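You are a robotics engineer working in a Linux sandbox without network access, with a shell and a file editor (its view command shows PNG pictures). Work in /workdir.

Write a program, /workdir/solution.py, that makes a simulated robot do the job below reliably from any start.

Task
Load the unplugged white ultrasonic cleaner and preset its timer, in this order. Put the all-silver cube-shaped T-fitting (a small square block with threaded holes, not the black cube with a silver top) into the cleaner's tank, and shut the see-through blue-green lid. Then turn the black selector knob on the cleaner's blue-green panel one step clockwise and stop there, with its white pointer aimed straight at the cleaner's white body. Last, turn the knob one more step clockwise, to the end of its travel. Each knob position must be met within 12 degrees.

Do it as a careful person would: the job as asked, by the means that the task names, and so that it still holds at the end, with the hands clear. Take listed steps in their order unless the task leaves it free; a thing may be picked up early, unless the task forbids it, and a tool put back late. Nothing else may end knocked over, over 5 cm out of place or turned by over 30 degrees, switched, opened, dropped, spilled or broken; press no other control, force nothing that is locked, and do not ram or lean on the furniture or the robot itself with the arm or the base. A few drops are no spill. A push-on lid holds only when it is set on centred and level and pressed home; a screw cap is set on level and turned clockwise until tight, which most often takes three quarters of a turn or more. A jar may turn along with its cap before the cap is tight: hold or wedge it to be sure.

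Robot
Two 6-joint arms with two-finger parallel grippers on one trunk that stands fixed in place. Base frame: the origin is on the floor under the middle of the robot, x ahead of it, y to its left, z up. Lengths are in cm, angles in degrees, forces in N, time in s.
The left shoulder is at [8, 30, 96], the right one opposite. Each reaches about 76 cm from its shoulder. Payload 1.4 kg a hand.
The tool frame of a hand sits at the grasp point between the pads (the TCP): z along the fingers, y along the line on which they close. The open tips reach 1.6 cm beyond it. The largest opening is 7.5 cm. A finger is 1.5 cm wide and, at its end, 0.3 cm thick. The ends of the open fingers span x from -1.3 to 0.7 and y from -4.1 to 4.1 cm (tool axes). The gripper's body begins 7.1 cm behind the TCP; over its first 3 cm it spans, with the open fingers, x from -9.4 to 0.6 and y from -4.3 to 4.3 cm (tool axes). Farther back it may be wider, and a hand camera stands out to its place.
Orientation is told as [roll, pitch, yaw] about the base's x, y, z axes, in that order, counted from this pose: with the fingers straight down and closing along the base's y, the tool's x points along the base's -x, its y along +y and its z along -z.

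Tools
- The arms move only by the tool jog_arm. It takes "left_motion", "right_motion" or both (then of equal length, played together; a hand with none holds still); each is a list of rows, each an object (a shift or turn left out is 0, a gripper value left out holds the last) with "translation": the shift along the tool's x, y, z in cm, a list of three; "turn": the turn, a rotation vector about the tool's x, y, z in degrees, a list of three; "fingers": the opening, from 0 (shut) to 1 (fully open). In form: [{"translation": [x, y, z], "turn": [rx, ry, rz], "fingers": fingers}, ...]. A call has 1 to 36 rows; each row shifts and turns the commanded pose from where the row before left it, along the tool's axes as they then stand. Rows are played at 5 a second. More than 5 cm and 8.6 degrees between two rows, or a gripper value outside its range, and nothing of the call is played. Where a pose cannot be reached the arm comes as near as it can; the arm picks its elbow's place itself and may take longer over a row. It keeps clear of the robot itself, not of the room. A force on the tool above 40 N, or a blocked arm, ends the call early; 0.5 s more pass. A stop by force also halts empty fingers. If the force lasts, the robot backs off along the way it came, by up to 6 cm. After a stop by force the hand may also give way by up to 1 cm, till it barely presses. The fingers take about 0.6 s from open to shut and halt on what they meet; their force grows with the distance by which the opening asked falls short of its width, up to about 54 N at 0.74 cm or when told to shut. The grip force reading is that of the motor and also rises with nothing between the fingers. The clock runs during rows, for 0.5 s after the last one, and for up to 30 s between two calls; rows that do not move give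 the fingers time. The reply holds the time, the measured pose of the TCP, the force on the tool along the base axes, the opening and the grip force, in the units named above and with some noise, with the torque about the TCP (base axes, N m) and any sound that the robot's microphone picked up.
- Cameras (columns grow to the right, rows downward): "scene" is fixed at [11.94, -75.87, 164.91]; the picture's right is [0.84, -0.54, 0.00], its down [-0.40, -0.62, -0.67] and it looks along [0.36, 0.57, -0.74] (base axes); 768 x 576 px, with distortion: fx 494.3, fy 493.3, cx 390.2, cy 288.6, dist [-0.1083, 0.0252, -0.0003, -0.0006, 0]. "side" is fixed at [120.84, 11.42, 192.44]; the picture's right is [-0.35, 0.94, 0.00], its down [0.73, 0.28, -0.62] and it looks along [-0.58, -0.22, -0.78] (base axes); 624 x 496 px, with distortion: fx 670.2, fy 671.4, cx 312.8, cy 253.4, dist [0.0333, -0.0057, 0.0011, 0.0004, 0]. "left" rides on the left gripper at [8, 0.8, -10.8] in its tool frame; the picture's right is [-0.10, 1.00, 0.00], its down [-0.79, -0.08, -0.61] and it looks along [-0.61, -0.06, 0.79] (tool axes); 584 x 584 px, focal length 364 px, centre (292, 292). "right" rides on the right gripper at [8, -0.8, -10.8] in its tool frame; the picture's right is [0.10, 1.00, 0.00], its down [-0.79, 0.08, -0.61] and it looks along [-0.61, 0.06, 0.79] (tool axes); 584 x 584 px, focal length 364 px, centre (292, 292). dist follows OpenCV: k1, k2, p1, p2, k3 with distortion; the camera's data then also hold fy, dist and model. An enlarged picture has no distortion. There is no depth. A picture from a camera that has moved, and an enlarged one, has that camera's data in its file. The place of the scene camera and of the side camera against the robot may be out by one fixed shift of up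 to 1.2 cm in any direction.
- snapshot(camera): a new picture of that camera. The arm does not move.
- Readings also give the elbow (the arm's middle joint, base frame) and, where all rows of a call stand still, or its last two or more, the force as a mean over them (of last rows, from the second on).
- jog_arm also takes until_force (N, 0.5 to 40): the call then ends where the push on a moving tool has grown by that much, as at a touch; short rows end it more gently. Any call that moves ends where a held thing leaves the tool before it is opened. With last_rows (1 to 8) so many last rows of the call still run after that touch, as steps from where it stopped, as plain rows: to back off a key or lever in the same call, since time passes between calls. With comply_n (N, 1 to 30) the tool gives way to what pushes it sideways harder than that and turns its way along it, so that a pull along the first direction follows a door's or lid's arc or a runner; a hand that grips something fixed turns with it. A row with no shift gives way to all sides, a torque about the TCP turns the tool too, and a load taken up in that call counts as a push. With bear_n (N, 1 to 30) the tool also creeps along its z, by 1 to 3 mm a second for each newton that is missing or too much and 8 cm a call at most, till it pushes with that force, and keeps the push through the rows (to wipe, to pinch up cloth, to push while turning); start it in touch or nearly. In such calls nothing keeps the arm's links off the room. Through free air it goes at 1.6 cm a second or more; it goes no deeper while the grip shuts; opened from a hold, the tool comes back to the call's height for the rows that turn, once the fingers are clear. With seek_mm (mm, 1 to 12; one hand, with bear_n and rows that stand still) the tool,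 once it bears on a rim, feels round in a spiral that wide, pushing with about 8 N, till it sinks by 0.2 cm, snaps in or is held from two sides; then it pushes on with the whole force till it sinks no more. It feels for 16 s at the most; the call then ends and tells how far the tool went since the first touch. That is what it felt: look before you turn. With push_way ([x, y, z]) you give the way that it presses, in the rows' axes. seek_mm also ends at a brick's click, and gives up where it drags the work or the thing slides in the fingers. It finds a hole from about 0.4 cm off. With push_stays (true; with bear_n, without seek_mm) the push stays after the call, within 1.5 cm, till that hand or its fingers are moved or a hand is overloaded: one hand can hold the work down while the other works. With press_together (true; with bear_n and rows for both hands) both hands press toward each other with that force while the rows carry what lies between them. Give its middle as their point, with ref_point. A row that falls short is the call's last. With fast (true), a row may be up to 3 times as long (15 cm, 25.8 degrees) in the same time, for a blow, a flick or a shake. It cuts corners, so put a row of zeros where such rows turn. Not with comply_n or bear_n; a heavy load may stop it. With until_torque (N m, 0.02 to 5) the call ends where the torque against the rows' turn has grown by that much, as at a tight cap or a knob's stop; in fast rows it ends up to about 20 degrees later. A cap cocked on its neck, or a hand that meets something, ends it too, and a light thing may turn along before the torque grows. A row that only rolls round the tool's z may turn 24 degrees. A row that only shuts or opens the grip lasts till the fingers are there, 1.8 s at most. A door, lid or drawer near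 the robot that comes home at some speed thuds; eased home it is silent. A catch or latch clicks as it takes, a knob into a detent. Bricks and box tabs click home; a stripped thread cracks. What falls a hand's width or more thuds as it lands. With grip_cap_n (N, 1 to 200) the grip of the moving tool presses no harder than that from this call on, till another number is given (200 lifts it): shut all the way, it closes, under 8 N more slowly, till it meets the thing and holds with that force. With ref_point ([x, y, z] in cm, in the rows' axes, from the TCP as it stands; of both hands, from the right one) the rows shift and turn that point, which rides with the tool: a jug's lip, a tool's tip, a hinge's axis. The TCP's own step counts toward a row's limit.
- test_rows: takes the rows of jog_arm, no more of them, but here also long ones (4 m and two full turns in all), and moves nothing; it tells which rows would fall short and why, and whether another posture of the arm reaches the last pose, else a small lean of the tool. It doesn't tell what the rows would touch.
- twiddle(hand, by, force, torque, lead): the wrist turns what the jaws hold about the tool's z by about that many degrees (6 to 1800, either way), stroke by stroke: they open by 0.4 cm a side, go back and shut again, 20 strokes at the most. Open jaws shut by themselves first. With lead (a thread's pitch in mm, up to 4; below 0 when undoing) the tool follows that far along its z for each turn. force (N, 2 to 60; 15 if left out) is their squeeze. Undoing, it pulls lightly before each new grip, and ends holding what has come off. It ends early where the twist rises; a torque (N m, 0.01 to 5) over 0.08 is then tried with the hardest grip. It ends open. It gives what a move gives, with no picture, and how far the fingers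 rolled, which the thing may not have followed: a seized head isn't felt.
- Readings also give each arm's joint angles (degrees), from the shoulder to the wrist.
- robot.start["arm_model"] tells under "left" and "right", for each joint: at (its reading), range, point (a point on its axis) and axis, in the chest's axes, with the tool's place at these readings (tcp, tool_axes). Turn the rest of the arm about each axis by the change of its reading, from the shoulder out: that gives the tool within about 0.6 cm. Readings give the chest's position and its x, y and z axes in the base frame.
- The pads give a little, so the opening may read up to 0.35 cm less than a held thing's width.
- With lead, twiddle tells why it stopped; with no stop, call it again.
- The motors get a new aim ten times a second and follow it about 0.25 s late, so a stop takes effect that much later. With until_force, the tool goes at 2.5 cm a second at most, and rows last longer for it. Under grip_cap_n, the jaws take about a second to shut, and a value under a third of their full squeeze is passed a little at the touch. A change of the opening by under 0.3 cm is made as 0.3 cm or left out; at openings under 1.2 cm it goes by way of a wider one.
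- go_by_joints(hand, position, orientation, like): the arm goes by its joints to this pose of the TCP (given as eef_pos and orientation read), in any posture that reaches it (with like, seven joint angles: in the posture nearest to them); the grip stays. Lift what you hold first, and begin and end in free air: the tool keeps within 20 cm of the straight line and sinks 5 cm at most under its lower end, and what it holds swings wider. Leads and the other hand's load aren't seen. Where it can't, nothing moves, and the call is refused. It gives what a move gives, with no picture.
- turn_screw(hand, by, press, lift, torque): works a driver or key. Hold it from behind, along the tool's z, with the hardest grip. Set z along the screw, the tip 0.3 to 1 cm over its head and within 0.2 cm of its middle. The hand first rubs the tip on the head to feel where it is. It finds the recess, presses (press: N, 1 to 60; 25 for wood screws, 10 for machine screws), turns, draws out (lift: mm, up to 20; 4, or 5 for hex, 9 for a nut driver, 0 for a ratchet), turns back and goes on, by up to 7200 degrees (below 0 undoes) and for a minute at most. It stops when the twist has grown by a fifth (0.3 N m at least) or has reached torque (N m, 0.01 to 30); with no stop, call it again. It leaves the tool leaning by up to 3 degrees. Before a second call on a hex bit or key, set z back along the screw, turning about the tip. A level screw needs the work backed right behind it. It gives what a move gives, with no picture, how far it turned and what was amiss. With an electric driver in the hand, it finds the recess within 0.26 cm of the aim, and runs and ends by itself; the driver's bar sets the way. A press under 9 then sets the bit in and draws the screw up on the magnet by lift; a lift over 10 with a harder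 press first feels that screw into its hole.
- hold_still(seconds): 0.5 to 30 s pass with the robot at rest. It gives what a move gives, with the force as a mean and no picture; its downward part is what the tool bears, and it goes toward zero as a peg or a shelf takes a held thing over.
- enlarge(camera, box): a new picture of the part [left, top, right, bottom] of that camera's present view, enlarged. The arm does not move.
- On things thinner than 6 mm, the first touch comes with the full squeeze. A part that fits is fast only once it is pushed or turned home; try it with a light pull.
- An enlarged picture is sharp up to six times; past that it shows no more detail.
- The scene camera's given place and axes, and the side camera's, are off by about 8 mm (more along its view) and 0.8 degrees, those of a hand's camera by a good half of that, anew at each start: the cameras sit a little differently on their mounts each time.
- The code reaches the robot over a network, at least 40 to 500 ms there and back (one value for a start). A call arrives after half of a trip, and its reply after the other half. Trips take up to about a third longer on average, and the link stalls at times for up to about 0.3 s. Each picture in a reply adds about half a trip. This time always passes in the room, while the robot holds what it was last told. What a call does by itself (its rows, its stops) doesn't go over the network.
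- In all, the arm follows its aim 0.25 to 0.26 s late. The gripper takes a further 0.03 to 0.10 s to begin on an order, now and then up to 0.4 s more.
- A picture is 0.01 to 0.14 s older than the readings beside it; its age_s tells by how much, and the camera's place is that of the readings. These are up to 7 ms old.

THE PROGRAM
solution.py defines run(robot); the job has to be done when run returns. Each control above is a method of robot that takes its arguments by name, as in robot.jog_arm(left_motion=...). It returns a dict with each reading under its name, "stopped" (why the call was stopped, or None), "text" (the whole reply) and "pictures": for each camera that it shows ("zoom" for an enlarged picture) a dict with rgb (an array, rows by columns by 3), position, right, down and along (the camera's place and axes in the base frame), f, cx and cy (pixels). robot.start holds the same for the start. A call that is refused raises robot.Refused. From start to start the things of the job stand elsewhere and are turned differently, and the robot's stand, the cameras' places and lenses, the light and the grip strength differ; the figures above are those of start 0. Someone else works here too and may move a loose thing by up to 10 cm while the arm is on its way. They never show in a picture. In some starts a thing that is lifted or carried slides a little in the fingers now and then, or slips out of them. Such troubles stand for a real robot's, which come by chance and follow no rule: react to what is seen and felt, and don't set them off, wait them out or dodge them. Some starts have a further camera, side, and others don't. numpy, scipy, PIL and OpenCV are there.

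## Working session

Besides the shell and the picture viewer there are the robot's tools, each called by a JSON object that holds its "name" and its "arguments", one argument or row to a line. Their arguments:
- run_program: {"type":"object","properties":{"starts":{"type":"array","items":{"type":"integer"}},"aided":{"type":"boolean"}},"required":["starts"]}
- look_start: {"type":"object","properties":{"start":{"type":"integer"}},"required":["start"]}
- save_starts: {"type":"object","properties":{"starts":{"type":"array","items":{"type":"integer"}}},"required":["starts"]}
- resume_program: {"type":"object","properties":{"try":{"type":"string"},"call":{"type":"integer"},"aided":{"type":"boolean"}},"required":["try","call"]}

Start 0 reads:
t: 0.0
left_eef_pos: [39.71, 30.0, 88.55]
left_orientation: [0.4, -0.1, -0.5]
left_wrist_force: [-0.1, 0.1, 0.4]
left_moment: [0.0, 0.02, -0.02]
left_finger_gap: 7.49
left_grasp_force: 0.0
left_joint angles: [0.2, 26.6, 0.0, 93.3, 60.0, 90.4, -0.2]
left_elbow: [19.79, 29.91, 119.6]
right_eef_pos: [28.84, -57.16, 88.82]
right_orientation: [-0.8, -0.4, -0.1]
right_wrist_force: [-1.2, -0.8, 0.1]
right_moment: [0.01, -0.03, -0.03]
right_finger_gap: 7.49
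right_grasp_force: 0.1
right_joint angles: [-44.8, 26.6, 0.0, 92.6, 59.9, 90.3, -44.6]
right_elbow: [15.79, -39.71, 119.6]
chest position: [-0.0, 0.01, 95.98]
chest axes: [[1.0, 0.0, 0.0], [0.0, 1.0, 0.0], [0.0, 0.0, 1.0]]
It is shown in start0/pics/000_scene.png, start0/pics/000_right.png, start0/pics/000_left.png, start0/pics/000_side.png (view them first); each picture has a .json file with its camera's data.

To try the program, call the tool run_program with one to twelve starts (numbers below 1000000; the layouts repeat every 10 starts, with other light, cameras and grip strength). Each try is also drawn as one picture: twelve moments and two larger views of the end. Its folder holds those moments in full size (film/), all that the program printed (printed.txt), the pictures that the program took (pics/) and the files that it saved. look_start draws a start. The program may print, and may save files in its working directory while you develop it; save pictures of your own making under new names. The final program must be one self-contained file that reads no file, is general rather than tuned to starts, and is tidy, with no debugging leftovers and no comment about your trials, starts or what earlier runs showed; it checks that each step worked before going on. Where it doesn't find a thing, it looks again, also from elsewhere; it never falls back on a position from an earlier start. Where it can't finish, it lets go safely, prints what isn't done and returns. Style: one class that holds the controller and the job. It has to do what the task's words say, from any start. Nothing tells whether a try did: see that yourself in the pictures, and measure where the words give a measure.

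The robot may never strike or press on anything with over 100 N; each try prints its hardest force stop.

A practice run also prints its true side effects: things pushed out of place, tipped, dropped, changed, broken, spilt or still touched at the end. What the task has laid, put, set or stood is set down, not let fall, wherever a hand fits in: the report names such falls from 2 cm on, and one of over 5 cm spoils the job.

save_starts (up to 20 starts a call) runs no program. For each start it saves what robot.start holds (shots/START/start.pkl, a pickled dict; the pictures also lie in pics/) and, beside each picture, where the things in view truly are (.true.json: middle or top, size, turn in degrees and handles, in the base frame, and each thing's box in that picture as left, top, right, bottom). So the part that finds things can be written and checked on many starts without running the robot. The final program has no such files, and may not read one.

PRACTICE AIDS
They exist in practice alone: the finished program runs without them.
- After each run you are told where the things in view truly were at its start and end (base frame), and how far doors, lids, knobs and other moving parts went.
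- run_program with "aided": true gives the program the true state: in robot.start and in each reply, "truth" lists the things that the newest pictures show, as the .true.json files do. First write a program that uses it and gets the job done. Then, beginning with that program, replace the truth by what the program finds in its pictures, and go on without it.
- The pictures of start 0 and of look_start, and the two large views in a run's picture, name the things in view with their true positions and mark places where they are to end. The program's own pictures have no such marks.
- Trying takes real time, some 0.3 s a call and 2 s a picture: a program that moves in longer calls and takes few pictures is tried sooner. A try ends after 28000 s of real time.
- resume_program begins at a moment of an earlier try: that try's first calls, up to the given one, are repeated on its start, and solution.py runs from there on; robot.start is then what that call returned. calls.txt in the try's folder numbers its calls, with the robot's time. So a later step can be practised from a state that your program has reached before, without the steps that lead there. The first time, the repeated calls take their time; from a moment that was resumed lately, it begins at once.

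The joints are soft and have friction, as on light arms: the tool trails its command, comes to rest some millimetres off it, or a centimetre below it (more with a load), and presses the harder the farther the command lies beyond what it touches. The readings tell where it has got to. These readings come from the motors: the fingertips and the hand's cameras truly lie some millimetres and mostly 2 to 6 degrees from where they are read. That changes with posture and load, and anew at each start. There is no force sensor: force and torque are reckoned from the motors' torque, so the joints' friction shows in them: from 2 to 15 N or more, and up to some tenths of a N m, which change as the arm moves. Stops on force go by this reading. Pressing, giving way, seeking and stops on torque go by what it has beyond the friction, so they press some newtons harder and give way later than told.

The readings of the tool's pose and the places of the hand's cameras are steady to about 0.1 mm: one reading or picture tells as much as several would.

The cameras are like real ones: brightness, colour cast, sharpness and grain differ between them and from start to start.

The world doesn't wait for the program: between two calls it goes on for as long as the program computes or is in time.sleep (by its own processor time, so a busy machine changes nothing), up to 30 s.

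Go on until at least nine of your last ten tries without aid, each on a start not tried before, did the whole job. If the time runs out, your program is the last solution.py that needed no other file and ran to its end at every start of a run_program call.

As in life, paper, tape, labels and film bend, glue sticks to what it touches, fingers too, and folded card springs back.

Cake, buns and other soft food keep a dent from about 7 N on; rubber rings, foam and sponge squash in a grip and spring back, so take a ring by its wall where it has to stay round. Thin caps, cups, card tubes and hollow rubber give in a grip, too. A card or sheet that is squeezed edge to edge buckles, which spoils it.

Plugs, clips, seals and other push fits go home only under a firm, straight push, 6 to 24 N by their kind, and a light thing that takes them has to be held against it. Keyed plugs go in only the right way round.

```bash
cd /workdir; ls -laR . | head -50; cat start0/pics/*.json; nproc; free -g; python3 -V
```

```text
.:
total 16
drwxr-xr-x  4 agent agent 4096 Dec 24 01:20 .
drwxr-xr-x 22 root  root  4096 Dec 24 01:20 ..
drwxr-xr-x  2 agent agent 4096 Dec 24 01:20 pics
drwxr-xr-x  3 agent agent 4096 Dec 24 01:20 start0

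./pics:
total 8
drwxr-xr-x 2 agent agent 4096 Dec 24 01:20 .
drwxr-xr-x 4 agent agent 4096 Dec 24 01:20 ..

./start0:
total 12
drwxr-xr-x 3 agent agent 4096 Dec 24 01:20 .
drwxr-xr-x 4 agent agent 4096 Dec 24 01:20 ..
drwxr-xr-x 2 agent agent 4096 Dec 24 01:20 pics

./start0/pics:
total 2292
drwxr-xr-x 2 agent agent   4096 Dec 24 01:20 .
drwxr-xr-x 3 agent agent   4096 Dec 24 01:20 ..
-rw-r--r-- 1 agent agent    192 Jan  1  1970 000_left.json
-rw-r--r-- 1 agent agent 549463 Jan  1  1970 000_left.png
-rw-r--r-- 1 agent agent    197 Jan  1  1970 000_right.json
-rw-r--r-- 1 agent agent 549874 Jan  1  1970 000_right.png
-rw-r--r-- 1 agent agent    277 Jan  1  1970 000_scene.json
-rw-r--r-- 1 agent agent 705500 Jan  1  1970 000_scene.png
-rw-r--r-- 1 agent agent    273 Jan  1  1970 000_side.json
-rw-r--r-- 1 agent agent 506970 Jan  1  1970 000_side.png
{"position": [31.71, 30.74, 99.32], "right": [0.1064, 0.9942, 0.0084], "down": [0.785, -0.0891, 0.613], "along": [0.6103, -0.0587, -0.79], "f": 363.5, "cx": 292.0, "cy": 292.0, "age_s": 0.029}{"position": [20.77, -57.78, 99.58], "right": [-0.0945, 0.9955, -0.0137], "down": [0.7834, 0.0828, 0.6159], "along": [0.6142, 0.0475, -0.7877], "f": 363.5, "cx": 292.0, "cy": 292.0, "age_s": 0.044}{"position": [11.94, -75.87, 164.91], "right": [0.8445, -0.5355, 0.0], "down": [-0.3957, -0.6239, -0.6739], "along": [0.3609, 0.5691, -0.7388], "f": 494.3, "cx": 390.2, "cy": 288.6, "fy": 493.3, "dist": [-0.1083, 0.0252, -0.0003, -0.0006, 0], "model": "radial", "age_s": 0.038}{"position": [120.84, 11.42, 192.44], "right": [-0.352, 0.936, 0.0], "down": [0.7316, 0.2751, -0.6238], "along": [-0.5839, -0.2195, -0.7816], "f": 670.2, "cx": 312.8, "cy": 253.4, "fy": 671.4, "dist": [0.0333, -0.0057, 0.0011, 0.0004, 0], "model": "radial", "age_s": 0.021}2
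               total        used        free      shared  buff/cache   available
Mem:               3           0           3           0           0           3
Swap:              0           0           0
Python 3.13.15
```

View /workdir/start0/pics/000_scene.png

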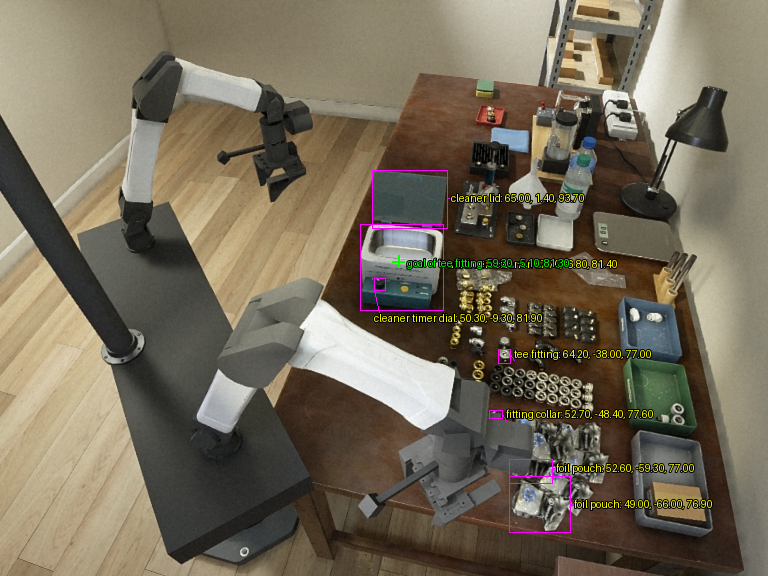

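View /workdir/start0/pics/000_right.png

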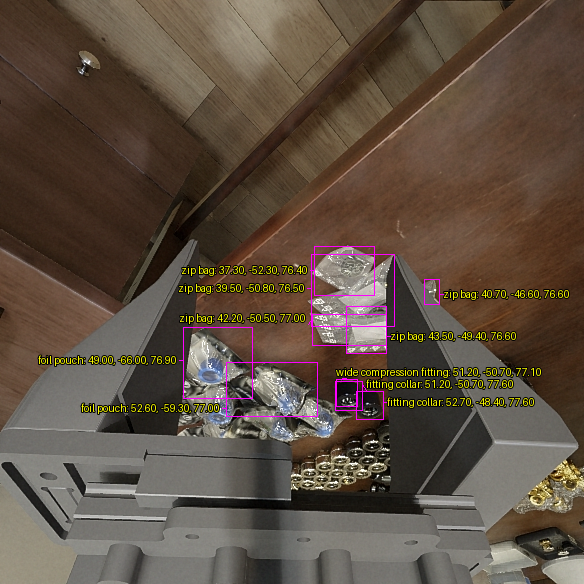

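View /workdir/start0/pics/000_left.png

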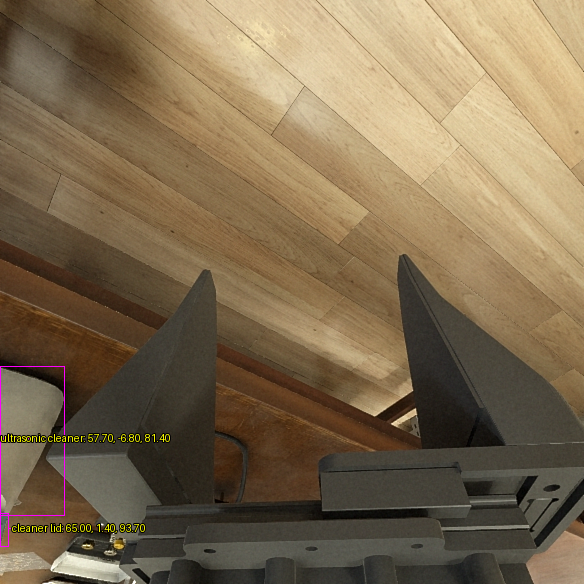

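View /workdir/start0/pics/000_side.png

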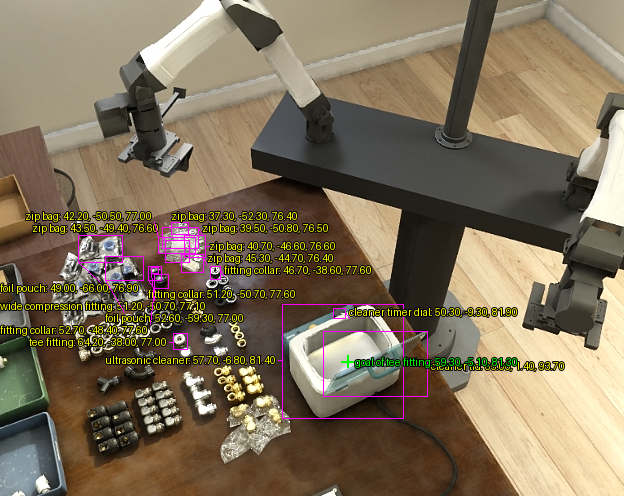

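{"name": "save_starts", "arguments": {
  "starts": [0,1,2,3,4,5,6,7,8,9,10,11,12,13,14,15,16,17,18,19]
}}

```text
shots/0: start.pkl, pics/000_scene.true.json, pics/000_right.true.json, pics/000_left.true.json, pics/000_side.true.json
shots/1: start.pkl, pics/000_scene.true.json, pics/000_right.true.json, pics/000_left.true.json, pics/000_side.true.json
shots/2: start.pkl, pics/000_scene.true.json, pics/000_right.true.json, pics/000_left.true.json, pics/000_side.true.json
shots/3: start.pkl, pics/000_scene.true.json, pics/000_right.true.json, pics/000_left.true.json, pics/000_side.true.json
shots/4: start.pkl, pics/000_scene.true.json, pics/000_right.true.json, pics/000_left.true.json, pics/000_side.true.json
shots/5: start.pkl, pics/000_scene.true.json, pics/000_right.true.json, pics/000_left.true.json, pics/000_side.true.json
shots/6: start.pkl, pics/000_scene.true.json, pics/000_right.true.json, pics/000_left.true.json, pics/000_side.true.json
shots/7: start.pkl, pics/000_scene.true.json, pics/000_right.true.json, pics/000_left.true.json, pics/000_side.true.json
shots/8: start.pkl, pics/000_scene.true.json, pics/000_right.true.json, pics/000_left.true.json, pics/000_side.true.json
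shots/9: start.pkl, pics/000_scene.true.json, pics/000_right.true.json, pics/000_left.true.json, pics/000_side.true.json
shots/10: start.pkl, pics/000_scene.true.json, pics/000_right.true.json, pics/000_left.true.json, pics/000_side.true.json
shots/11: start.pkl, pics/000_scene.true.json, pics/000_right.true.json, pics/000_left.true.json, pics/000_side.true.json
shots/12: start.pkl, pics/000_scene.true.json, pics/000_right.true.json, pics/000_left.true.json, pics/000_side.true.json
shots/13: start.pkl, pics/000_scene.true.json, pics/000_right.true.json, pics/000_left.true.json, pics/000_side.true.json
shots/14: start.pkl, pics/000_scene.true.json, pics/000_right.true.json, pics/000_left.true.json, pics/000_side.true.json
shots/15: start.pkl, pics/000_scene.true.json, pics/000_right.true.json, pics/000_left.true.json, pics/000_side.true.json
shots/16: start.pkl, pics/000_scene.true.json, pics/000_right.true.json, pics/000_left.true.json, pics/000_side.true.json
shots/17: start.pkl, pics/000_scene.true.json, pics/000_right.true.json, pics/000_left.true.json, pics/000_side.true.json
shots/18: start.pkl, pics/000_scene.true.json, pics/000_right.true.json, pics/000_left.true.json, pics/000_side.true.json
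shots/19: start.pkl, pics/000_scene.true.json, pics/000_right.true.json, pics/000_left.true.json, pics/000_side.true.json
```

```bash
cd /workdir; ls -R shots/0; cat shots/0/pics/000_scene.true.json; echo; cat shots/0/pics/000_side.true.json; python3 -c "
import pickle
d=pickle.load(open('shots/0/start.pkl','rb'))
for k,v in d.items():
    if k=='pictures':
        for c,p in v.items(): print(c,{a:(b if a!='rgb' else b.shape) for a,b in p.items()})
    else: print(k,repr(v))
"; pip list 2>/dev/null
```

```text
shots/0:
pics
start.pkl

shots/0/pics:
000_left.json
000_left.png
000_left.true.json
000_right.json
000_right.png
000_right.true.json
000_scene.json
000_scene.png
000_scene.true.json
000_side.json
000_side.png
000_side.true.json
{"time_s": 0.0, "things": [{"name": "tee fitting", "centre": [64.2, -38.0, 77.0], "size": [2.4, 2.4, 2.0], "yaw": -127.0, "tilt": 0, "foot_top_z": [76.0, 78.0], "box": [498, 349, 510, 363]}, {"name": "ultrasonic cleaner", "centre": [57.7, -6.8, 81.4], "size": [18.4, 17.8, 10.8], "yaw": -41.0, "tilt": 0, "foot_top_z": [76.0, 86.8], "box": [360, 224, 443, 310]}, {"name": "cleaner lid", "centre": [65.0, 1.4, 93.7], "handles": [[67.4, 4.3, 97.2]], "moves": "turns", "axis": [-0.75, 0.66, 0.0], "pivot": [63.7, 0.0, 87.1], "now": 105.0, "shut_open": [0.0, 105.0], "box": [372, 170, 447, 228]}, {"name": "cleaner timer dial", "centre": [50.3, -9.3, 81.9], "handles": [[50.3, -9.3, 82.0]], "moves": "turns", "axis": [0.0, 0.0, -1.0], "pivot": [50.3, -9.3, 81.0], "now": -50.0, "shut_open": [-50.0, 50.0], "box": [374, 278, 385, 290]}, {"name": "zip bag", "centre": [37.3, -52.3, 76.4], "size": [4.5, 4.4, 0.8], "yaw": -135.0, "tilt": 0, "foot_top_z": [76.0, 76.8]}, {"name": "zip bag", "centre": [39.5, -50.8, 76.5], "size": [4.9, 7.8, 1.1], "yaw": -135.0,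 "tilt": 0, "foot_top_z": [76.0, 77.1]}, {"name": "zip bag", "centre": [43.5, -49.4, 76.6], "size": [6.8, 7.0, 1.1], "yaw": -135.0, "tilt": 2, "foot_top_z": [75.9, 77.2]}, {"name": "zip bag", "centre": [40.7, -46.6, 76.6], "size": [5.6, 5.6, 1.3], "yaw": -136.0, "tilt": 4, "foot_top_z": [75.7, 77.6]}, {"name": "zip bag", "centre": [42.2, -50.5, 77.0], "size": [7.1, 8.6, 2.0], "yaw": -139.0, "tilt": 7, "foot_top_z": [75.5, 78.5]}, {"name": "zip bag", "centre": [45.3, -44.7, 76.4], "size": [5.3, 5.8, 1.1], "yaw": -135.0, "tilt": 4, "foot_top_z": [75.6, 77.3]}, {"name": "foil pouch", "centre": [49.0, -66.0, 76.9], "size": [8.6, 10.4, 1.8], "yaw": -136.0, "tilt": 0, "foot_top_z": [76.0, 77.8], "box": [509, 476, 570, 532]}, {"name": "fitting collar", "centre": [51.2, -50.7, 77.6], "size": [2.4, 2.4, 1.7], "yaw": 175.0, "tilt": 0, "foot_top_z": [76.8, 78.5]}, {"name": "wide compression fitting", "centre": [51.2, -50.7, 77.1], "size": [2.2, 2.2, 2.1], "yaw": 175.0, "tilt": 0, "foot_top_z": [76.0, 78.1]}, {"name": "foil pouch", "centre": [52.6, -59.3, 77.0], "size": [7.4, 8.9, 2.0], "yaw": -135.0, "tilt": 0, "foot_top_z": [76.0, 78.0], "box": [509, 459, 552, 483]}, {"name": "fitting collar", "centre": [52.7, -48.4, 77.6], "size": [2.4, 2.4, 1.7], "yaw": 30.0, "tilt": 0, "foot_top_z": [76.8, 78.5], "box": [489, 410, 502, 418]}, {"name": "fitting collar", "centre": [46.7, -38.6, 77.6], "size": [2.0, 2.0, 1.6], "yaw": -135.0, "tilt": 0, "foot_top_z": [76.8, 78.4]}]}
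{"time_s": 0.0, "things": [{"name": "tee fitting", "centre": [64.2, -38.0, 77.0], "size": [2.4, 2.4, 2.0], "yaw": -127.0, "tilt": 0, "foot_top_z": [76.0, 78.0], "box": [173, 333, 187, 349]}, {"name": "ultrasonic cleaner", "centre": [57.7, -6.8, 81.4], "size": [18.4, 17.8, 10.8], "yaw": -41.0, "tilt": 0, "foot_top_z": [76.0, 86.8], "box": [282, 304, 403, 418]}, {"name": "cleaner lid", "centre": [65.0, 1.4, 93.7], "handles": [[67.4, 4.3, 97.2]], "moves": "turns", "axis": [-0.75, 0.66, 0.0], "pivot": [63.7, 0.0, 87.1], "now": 105.0, "shut_open": [0.0, 105.0], "box": [323, 331, 427, 396]}, {"name": "cleaner timer dial", "centre": [50.3, -9.3, 81.9], "handles": [[50.3, -9.3, 82.0]], "moves": "turns", "axis": [0.0, 0.0, -1.0], "pivot": [50.3, -9.3, 81.0], "now": -50.0, "shut_open": [-50.0, 50.0], "box": [333, 308, 345, 318]}, {"name": "zip bag", "centre": [37.3, -52.3, 76.4], "size": [4.5, 4.4, 0.8], "yaw": -135.0, "tilt": 0, "foot_top_z": [76.0, 76.8], "box": [171, 222, 188, 234]}, {"name": "zip bag", "centre": [39.5, -50.8, 76.5], "size": [4.9, 7.8, 1.1], "yaw": -135.0, "tilt": 0, "foot_top_z": [76.0, 77.1], "box": [162, 227, 198, 248]}, {"name": "zip bag", "centre": [43.5, -49.4, 76.6], "size": [6.8, 7.0, 1.1], "yaw": -135.0, "tilt": 2, "foot_top_z": [75.9, 77.2], "box": [165, 240, 189, 262]}, {"name": "zip bag", "centre": [40.7, -46.6, 76.6], "size": [5.6, 5.6, 1.3], "yaw": -136.0, "tilt": 4, "foot_top_z": [75.7, 77.6], "box": [184, 235, 205, 257]}, {"name": "zip bag", "centre": [42.2, -50.5, 77.0], "size": [7.1, 8.6, 2.0], "yaw": -139.0, "tilt": 7, "foot_top_z": [75.5, 78.5], "box": [158, 237, 195, 253]}, {"name": "zip bag", "centre": [45.3, -44.7, 76.4], "size": [5.3, 5.8, 1.1], "yaw": -135.0, "tilt": 4, "foot_top_z": [75.6, 77.3], "box": [181, 254, 203, 272]}, {"name":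 "foil pouch", "centre": [49.0, -66.0, 76.9], "size": [8.6, 10.4, 1.8], "yaw": -136.0, "tilt": 0, "foot_top_z": [76.0, 77.8], "box": [78, 235, 122, 262]}, {"name": "fitting collar", "centre": [51.2, -50.7, 77.6], "size": [2.4, 2.4, 1.7], "yaw": 175.0, "tilt": 0, "foot_top_z": [76.8, 78.5], "box": [148, 266, 161, 280]}, {"name": "wide compression fitting", "centre": [51.2, -50.7, 77.1], "size": [2.2, 2.2, 2.1], "yaw": 175.0, "tilt": 0, "foot_top_z": [76.0, 78.1], "box": [151, 267, 158, 273]}, {"name": "foil pouch", "centre": [52.6, -59.3, 77.0], "size": [7.4, 8.9, 2.0], "yaw": -135.0, "tilt": 0, "foot_top_z": [76.0, 78.0], "box": [105, 256, 143, 280]}, {"name": "fitting collar", "centre": [52.7, -48.4, 77.6], "size": [2.4, 2.4, 1.7], "yaw": 30.0, "tilt": 0, "foot_top_z": [76.8, 78.5], "box": [154, 274, 168, 288]}, {"name": "fitting collar", "centre": [46.7, -38.6, 77.6], "size": [2.0, 2.0, 1.6], "yaw": -135.0, "tilt": 0, "foot_top_z": [76.8, 78.4], "box": [210, 266, 220, 279]}]}stopped None
text 't: 0.0\nleft_eef_pos: [39.71, 30.0, 88.55]\nleft_orientation: [0.4, -0.1, -0.5]\nleft_wrist_force: [-0.1, 0.1, 0.4]\nleft_moment: [0.0, 0.02, -0.02]\nleft_finger_gap: 7.49\nleft_grasp_force: 0.0\nleft_joint angles: [0.2, 26.6, 0.0, 93.3, 60.0, 90.4, -0.2]\nleft_elbow: [19.79, 29.91, 119.6]\nright_eef_pos: [28.84, -57.16, 88.82]\nright_orientation: [-0.8, -0.4, -0.1]\nright_wrist_force: [-1.2, -0.8, 0.1]\nright_moment: [0.01, -0.03, -0.03]\nright_finger_gap: 7.49\nright_grasp_force: 0.1\nright_joint angles: [-44.8, 26.6, 0.0, 92.6, 59.9, 90.3, -44.6]\nright_elbow: [15.79, -39.71, 119.6]\nchest position: [-0.0, 0.01, 95.98]\nchest axes: [[1.0, 0.0, 0.0], [0.0, 1.0, 0.0], [0.0, 0.0, 1.0]]'
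t 0.0
left_eef_pos [39.71, 30.0, 88.55]
left_orientation [0.4, -0.1, -0.5]
left_wrist_force [-0.1, 0.1, 0.4]
left_moment [0.0, 0.02, -0.02]
left_finger_gap 7.49
left_grasp_force 0.0
left_joint angles [0.2, 26.6, 0.0, 93.3, 60.0, 90.4, -0.2]
left_elbow [19.79, 29.91, 119.6]
right_eef_pos [28.84, -57.16, 88.82]
right_orientation [-0.8, -0.4, -0.1]
right_wrist_force [-1.2, -0.8, 0.1]
right_moment [0.01, -0.03, -0.03]
right_finger_gap 7.49
right_grasp_force 0.1
right_joint angles [-44.8, 26.6, 0.0, 92.6, 59.9, 90.3, -44.6]
right_elbow [15.79, -39.71, 119.6]
chest position [-0.0, 0.01, 95.98]
chest axes [[1.0, 0.0, 0.0], [0.0, 1.0, 0.0], [0.0, 0.0, 1.0]]
scene {'position': array([ 11.94, -75.87, 164.91]), 'right': array([ 0.8445, -0.5355,  0.    ]), 'down': array([-0.3957, -0.6239, -0.6739]), 'along': array([ 0.3609,  0.5691, -0.7388]), 'f': 494.3, 'cx': 390.2, 'cy': 288.6, 'fy': 493.3, 'dist': array([-0.1083,  0.0252, -0.0003, -0.0006,  0.    ]), 'model': 'radial', 'age_s': 0.038, 'rgb': (576, 768, 3)}
right {'position': array([ 20.77, -57.78,  99.58]), 'right': array([-0.0945,  0.9955, -0.0137]), 'down': array([0.7834, 0.0828, 0.6159]), 'along': array([ 0.6142,  0.0475, -0.7877]), 'f': 363.5, 'cx': 292.0, 'cy': 292.0, 'age_s': 0.044, 'rgb': (584, 584, 3)}
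left {'position': array([31.71, 30.74, 99.32]), 'right': array([0.1064, 0.9942, 0.0084]), 'down': array([ 0.785 , -0.0891,  0.613 ]), 'along': array([ 0.6103, -0.0587, -0.79  ]), 'f': 363.5, 'cx': 292.0, 'cy': 292.0, 'age_s': 0.029, 'rgb': (584, 584, 3)}
side {'position': array([120.84,  11.42, 192.44]), 'right': array([-0.352,  0.936,  0.   ]), 'down': array([ 0.7316,  0.2751, -0.6238]), 'along': array([-0.5839, -0.2195, -0.7816]), 'f': 670.2, 'cx': 312.8, 'cy': 253.4, 'fy': 671.4, 'dist': array([ 0.0333, -0.0057,  0.0011,  0.0004,  0.    ]), 'model': 'radial', 'age_s': 0.021, 'rgb': (496, 624, 3)}
arm_model {'left': {'at': [0.24, 26.61, 0.0, 93.27, 59.99, 90.4, -0.24], 'range': [[-148.0, 173.0], [-88.0, 118.0], [0.0, 0.0], [2.0, 175.0], [-88.0, 88.0], [2.0, 178.0], [-118.0, 118.0]], 'point': [[6.0, 30.0, -4.09], [8.0, 29.99, 0.0], [8.0, 29.99, 0.0], [19.82, 29.94, 23.6], [44.06, 29.84, 16.6], [48.02, 29.82, 9.21], [44.08, 29.86, 5.67]], 'axis': [[0.0, 0.0, -1.0], [0.0043, 1.0, 0.0], [0.0, 0.0, 0.0], [0.0043, 1.0, 0.0], [0.0043, 1.0, 0.0], [1.0, -0.0043, 0.0024], [-0.0024, -0.0069, 1.0]], 'slides': [False, False, False, False, False, False, False], 'tcp': [39.71, 29.99, -7.44], 'tool_axes': [[-1.0, 0.0085, -0.0024], [0.0085, 0.9999, 0.007], [0.0024, 0.0069, -1.0]]}, 'right': {'at': [-44.77, 26.61, 0.0, 92.62, 59.9, 90.32, -44.62], 'range': [[-148.0, 173.0], [-88.0, 118.0], [0.0, 0.0], [2.0, 175.0], [-88.0, 88.0], [2.0, 178.0], [-118.0, 118.0]], 'point': [[6.0, -30.0, -4.09], [7.42, -31.41, 0.0], [7.42, -31.41, 0.0], [15.82, -39.74, 23.6], [33.08, -56.86, 16.87], [35.96, -59.72, 9.53], [33.18, -56.99, 5.94]], 'axis': [[0.0, 0.0, 1.0], [0.7042, 0.71, 0.0], [0.0, 0.0, 0.0], [0.7042, 0.71, 0.0], [0.7042, 0.71, 0.0], [-0.7099, 0.7042, -0.015], [0.0068, -0.0145, -0.9999]], 'slides':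 [False, False, False, False, False, False, False], 'tcp': [28.87, -57.17, -7.18], 'tool_axes': [[-1.0, 0.0025, -0.0068], [0.0026, 0.9999, -0.0145], [0.0068, -0.0145, -0.9999]]}}
```

View /workdir/dev/m0.png

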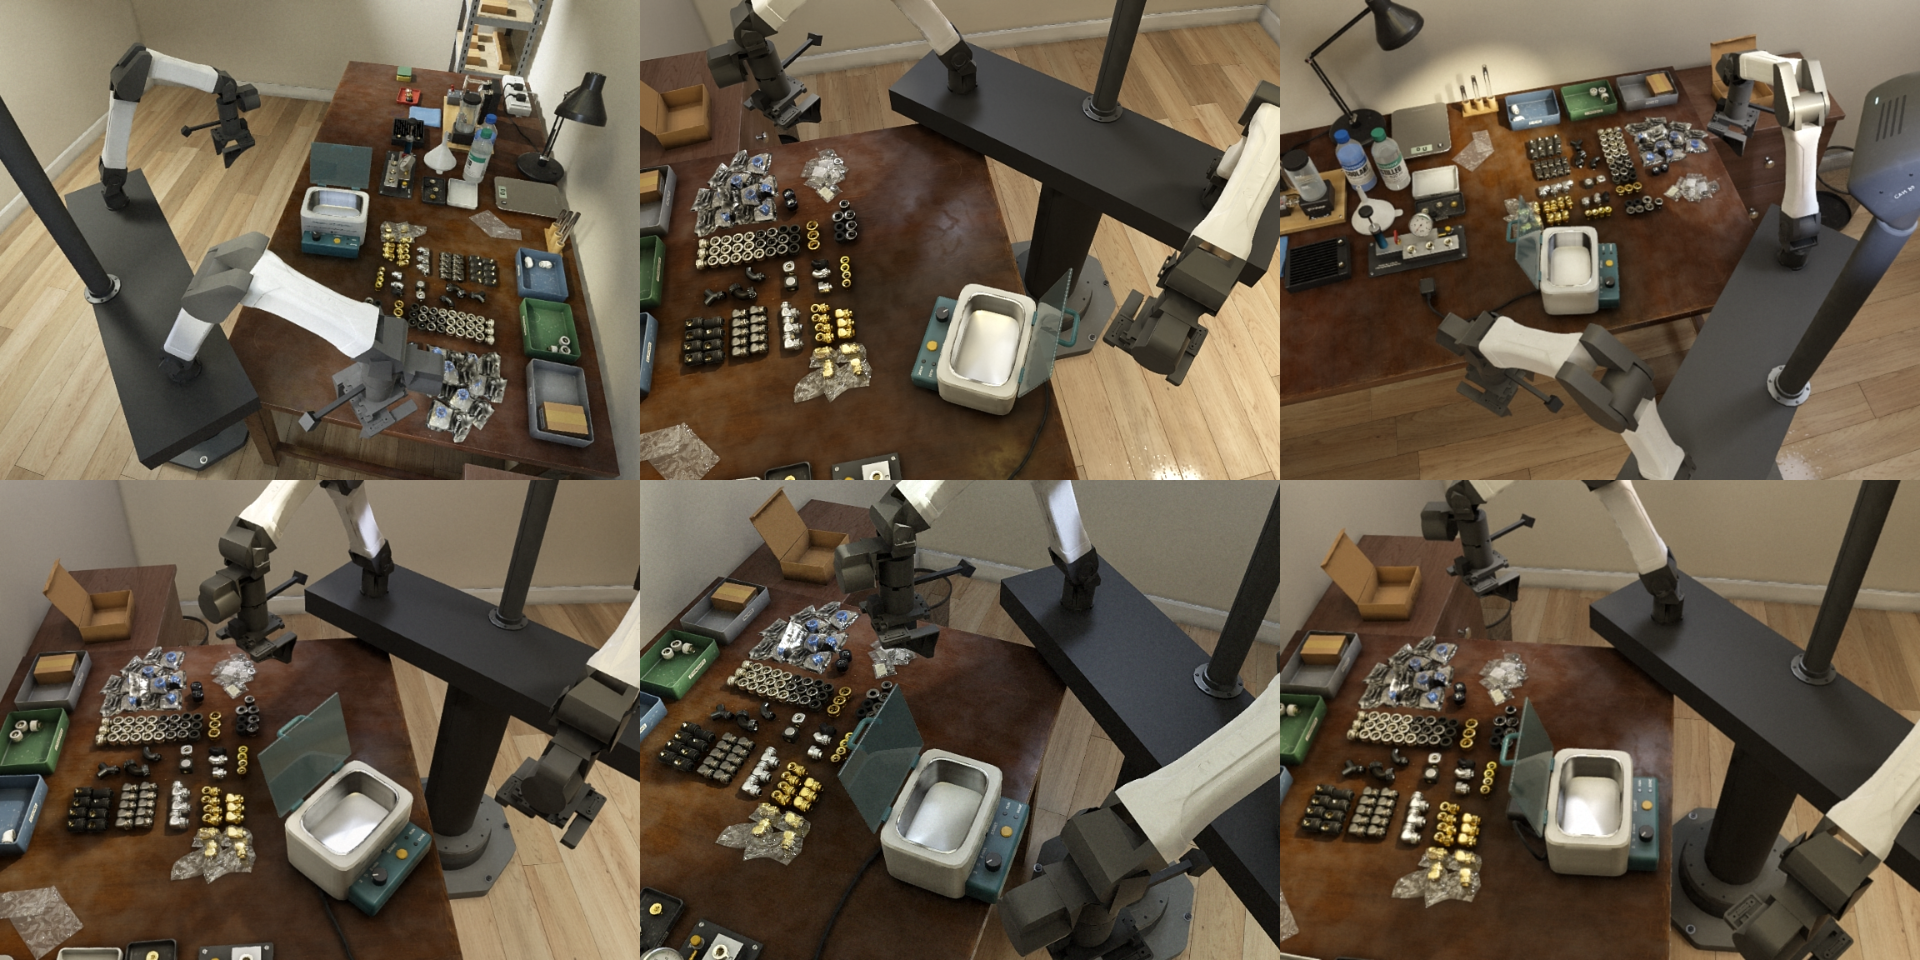

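View /workdir/dev/m1.png

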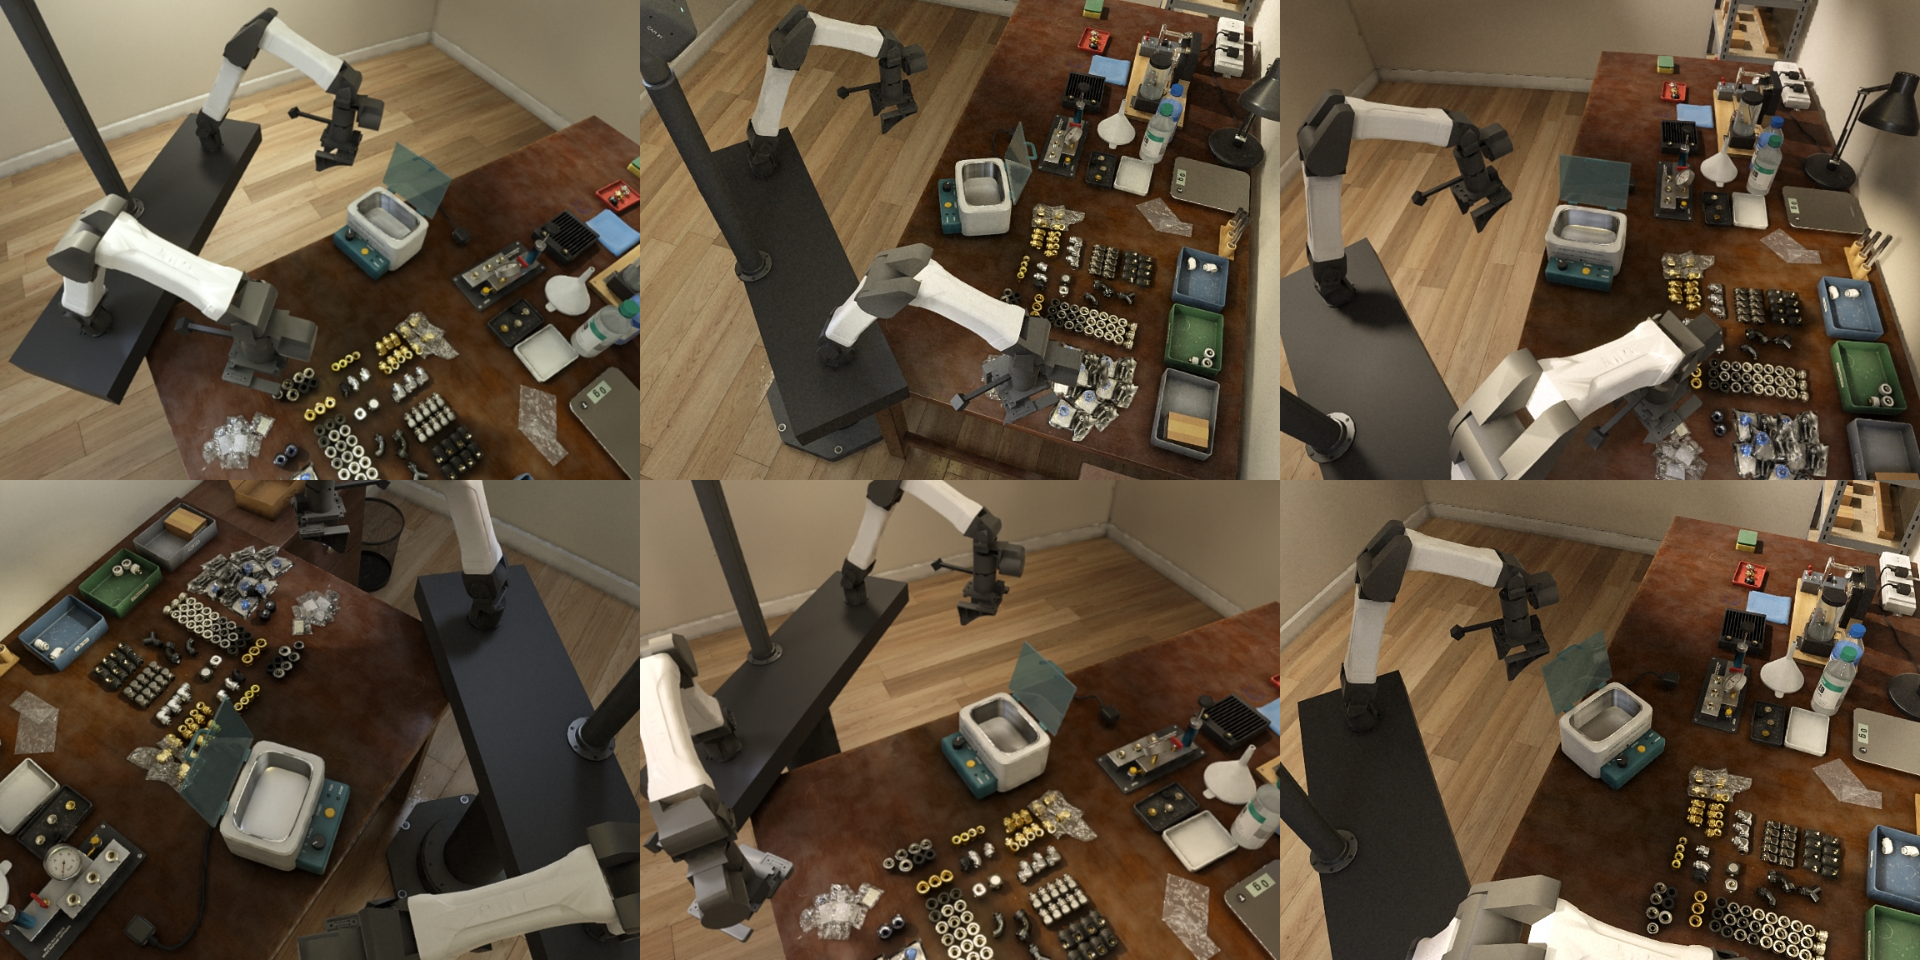

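```bash
cd /workdir; cat > solution.py <<'E'
import numpy as np, cv2, pickle
def proj(p, X):
    R=np.array([p['right'],p['down'],p['along']]); c=R@(np.array(X)-p['position'])
    x,y=c[0]/c[2],c[1]/c[2]
    k=p.get('dist',[0]*5); r=x*x+y*y; s=1+k[0]*r+k[1]*r*r
    return np.array([p['cx']+p['f']*x*s,p['cy']+p.get('fy',p['f'])*y*s]), p['f']/c[2]
def run(robot):
    s=robot.start
    print(type(s['truth']), str(s['truth'])[:300])
    tr=s['truth']
    if isinstance(tr,dict): tr=tr.get('things',tr)
    T={t['name']:t for t in tr}
    out=[]
    for cam in ('scene','side'):
        if cam not in s['pictures']: continue
        p=s['pictures'][cam]
        for n,r,dz in (('tee fitting',10,0),('ultrasonic cleaner',17,4)):
            uv,sc=proj(p,np.array(T[n]['centre'])+[0,0,dz])
            box=[int(uv[0]-r*sc),int(uv[1]-r*sc),int(uv[0]+r*sc),int(uv[1]+r*sc)]
            try:
                z=robot.enlarge(camera=cam,box=box)
            except robot.Refused as e:
                print('refused',e); continue
            q=z['pictures']['zoom']
            print(cam,n,box,q['rgb'].shape,{k:v for k,v in q.items() if k!='rgb'},z['text'],[k for k in z])
            out.append((cam,n,q))
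    pickle.dump((T,out),open('zooms.pkl','wb'))
E
```

```text
(no output)
```

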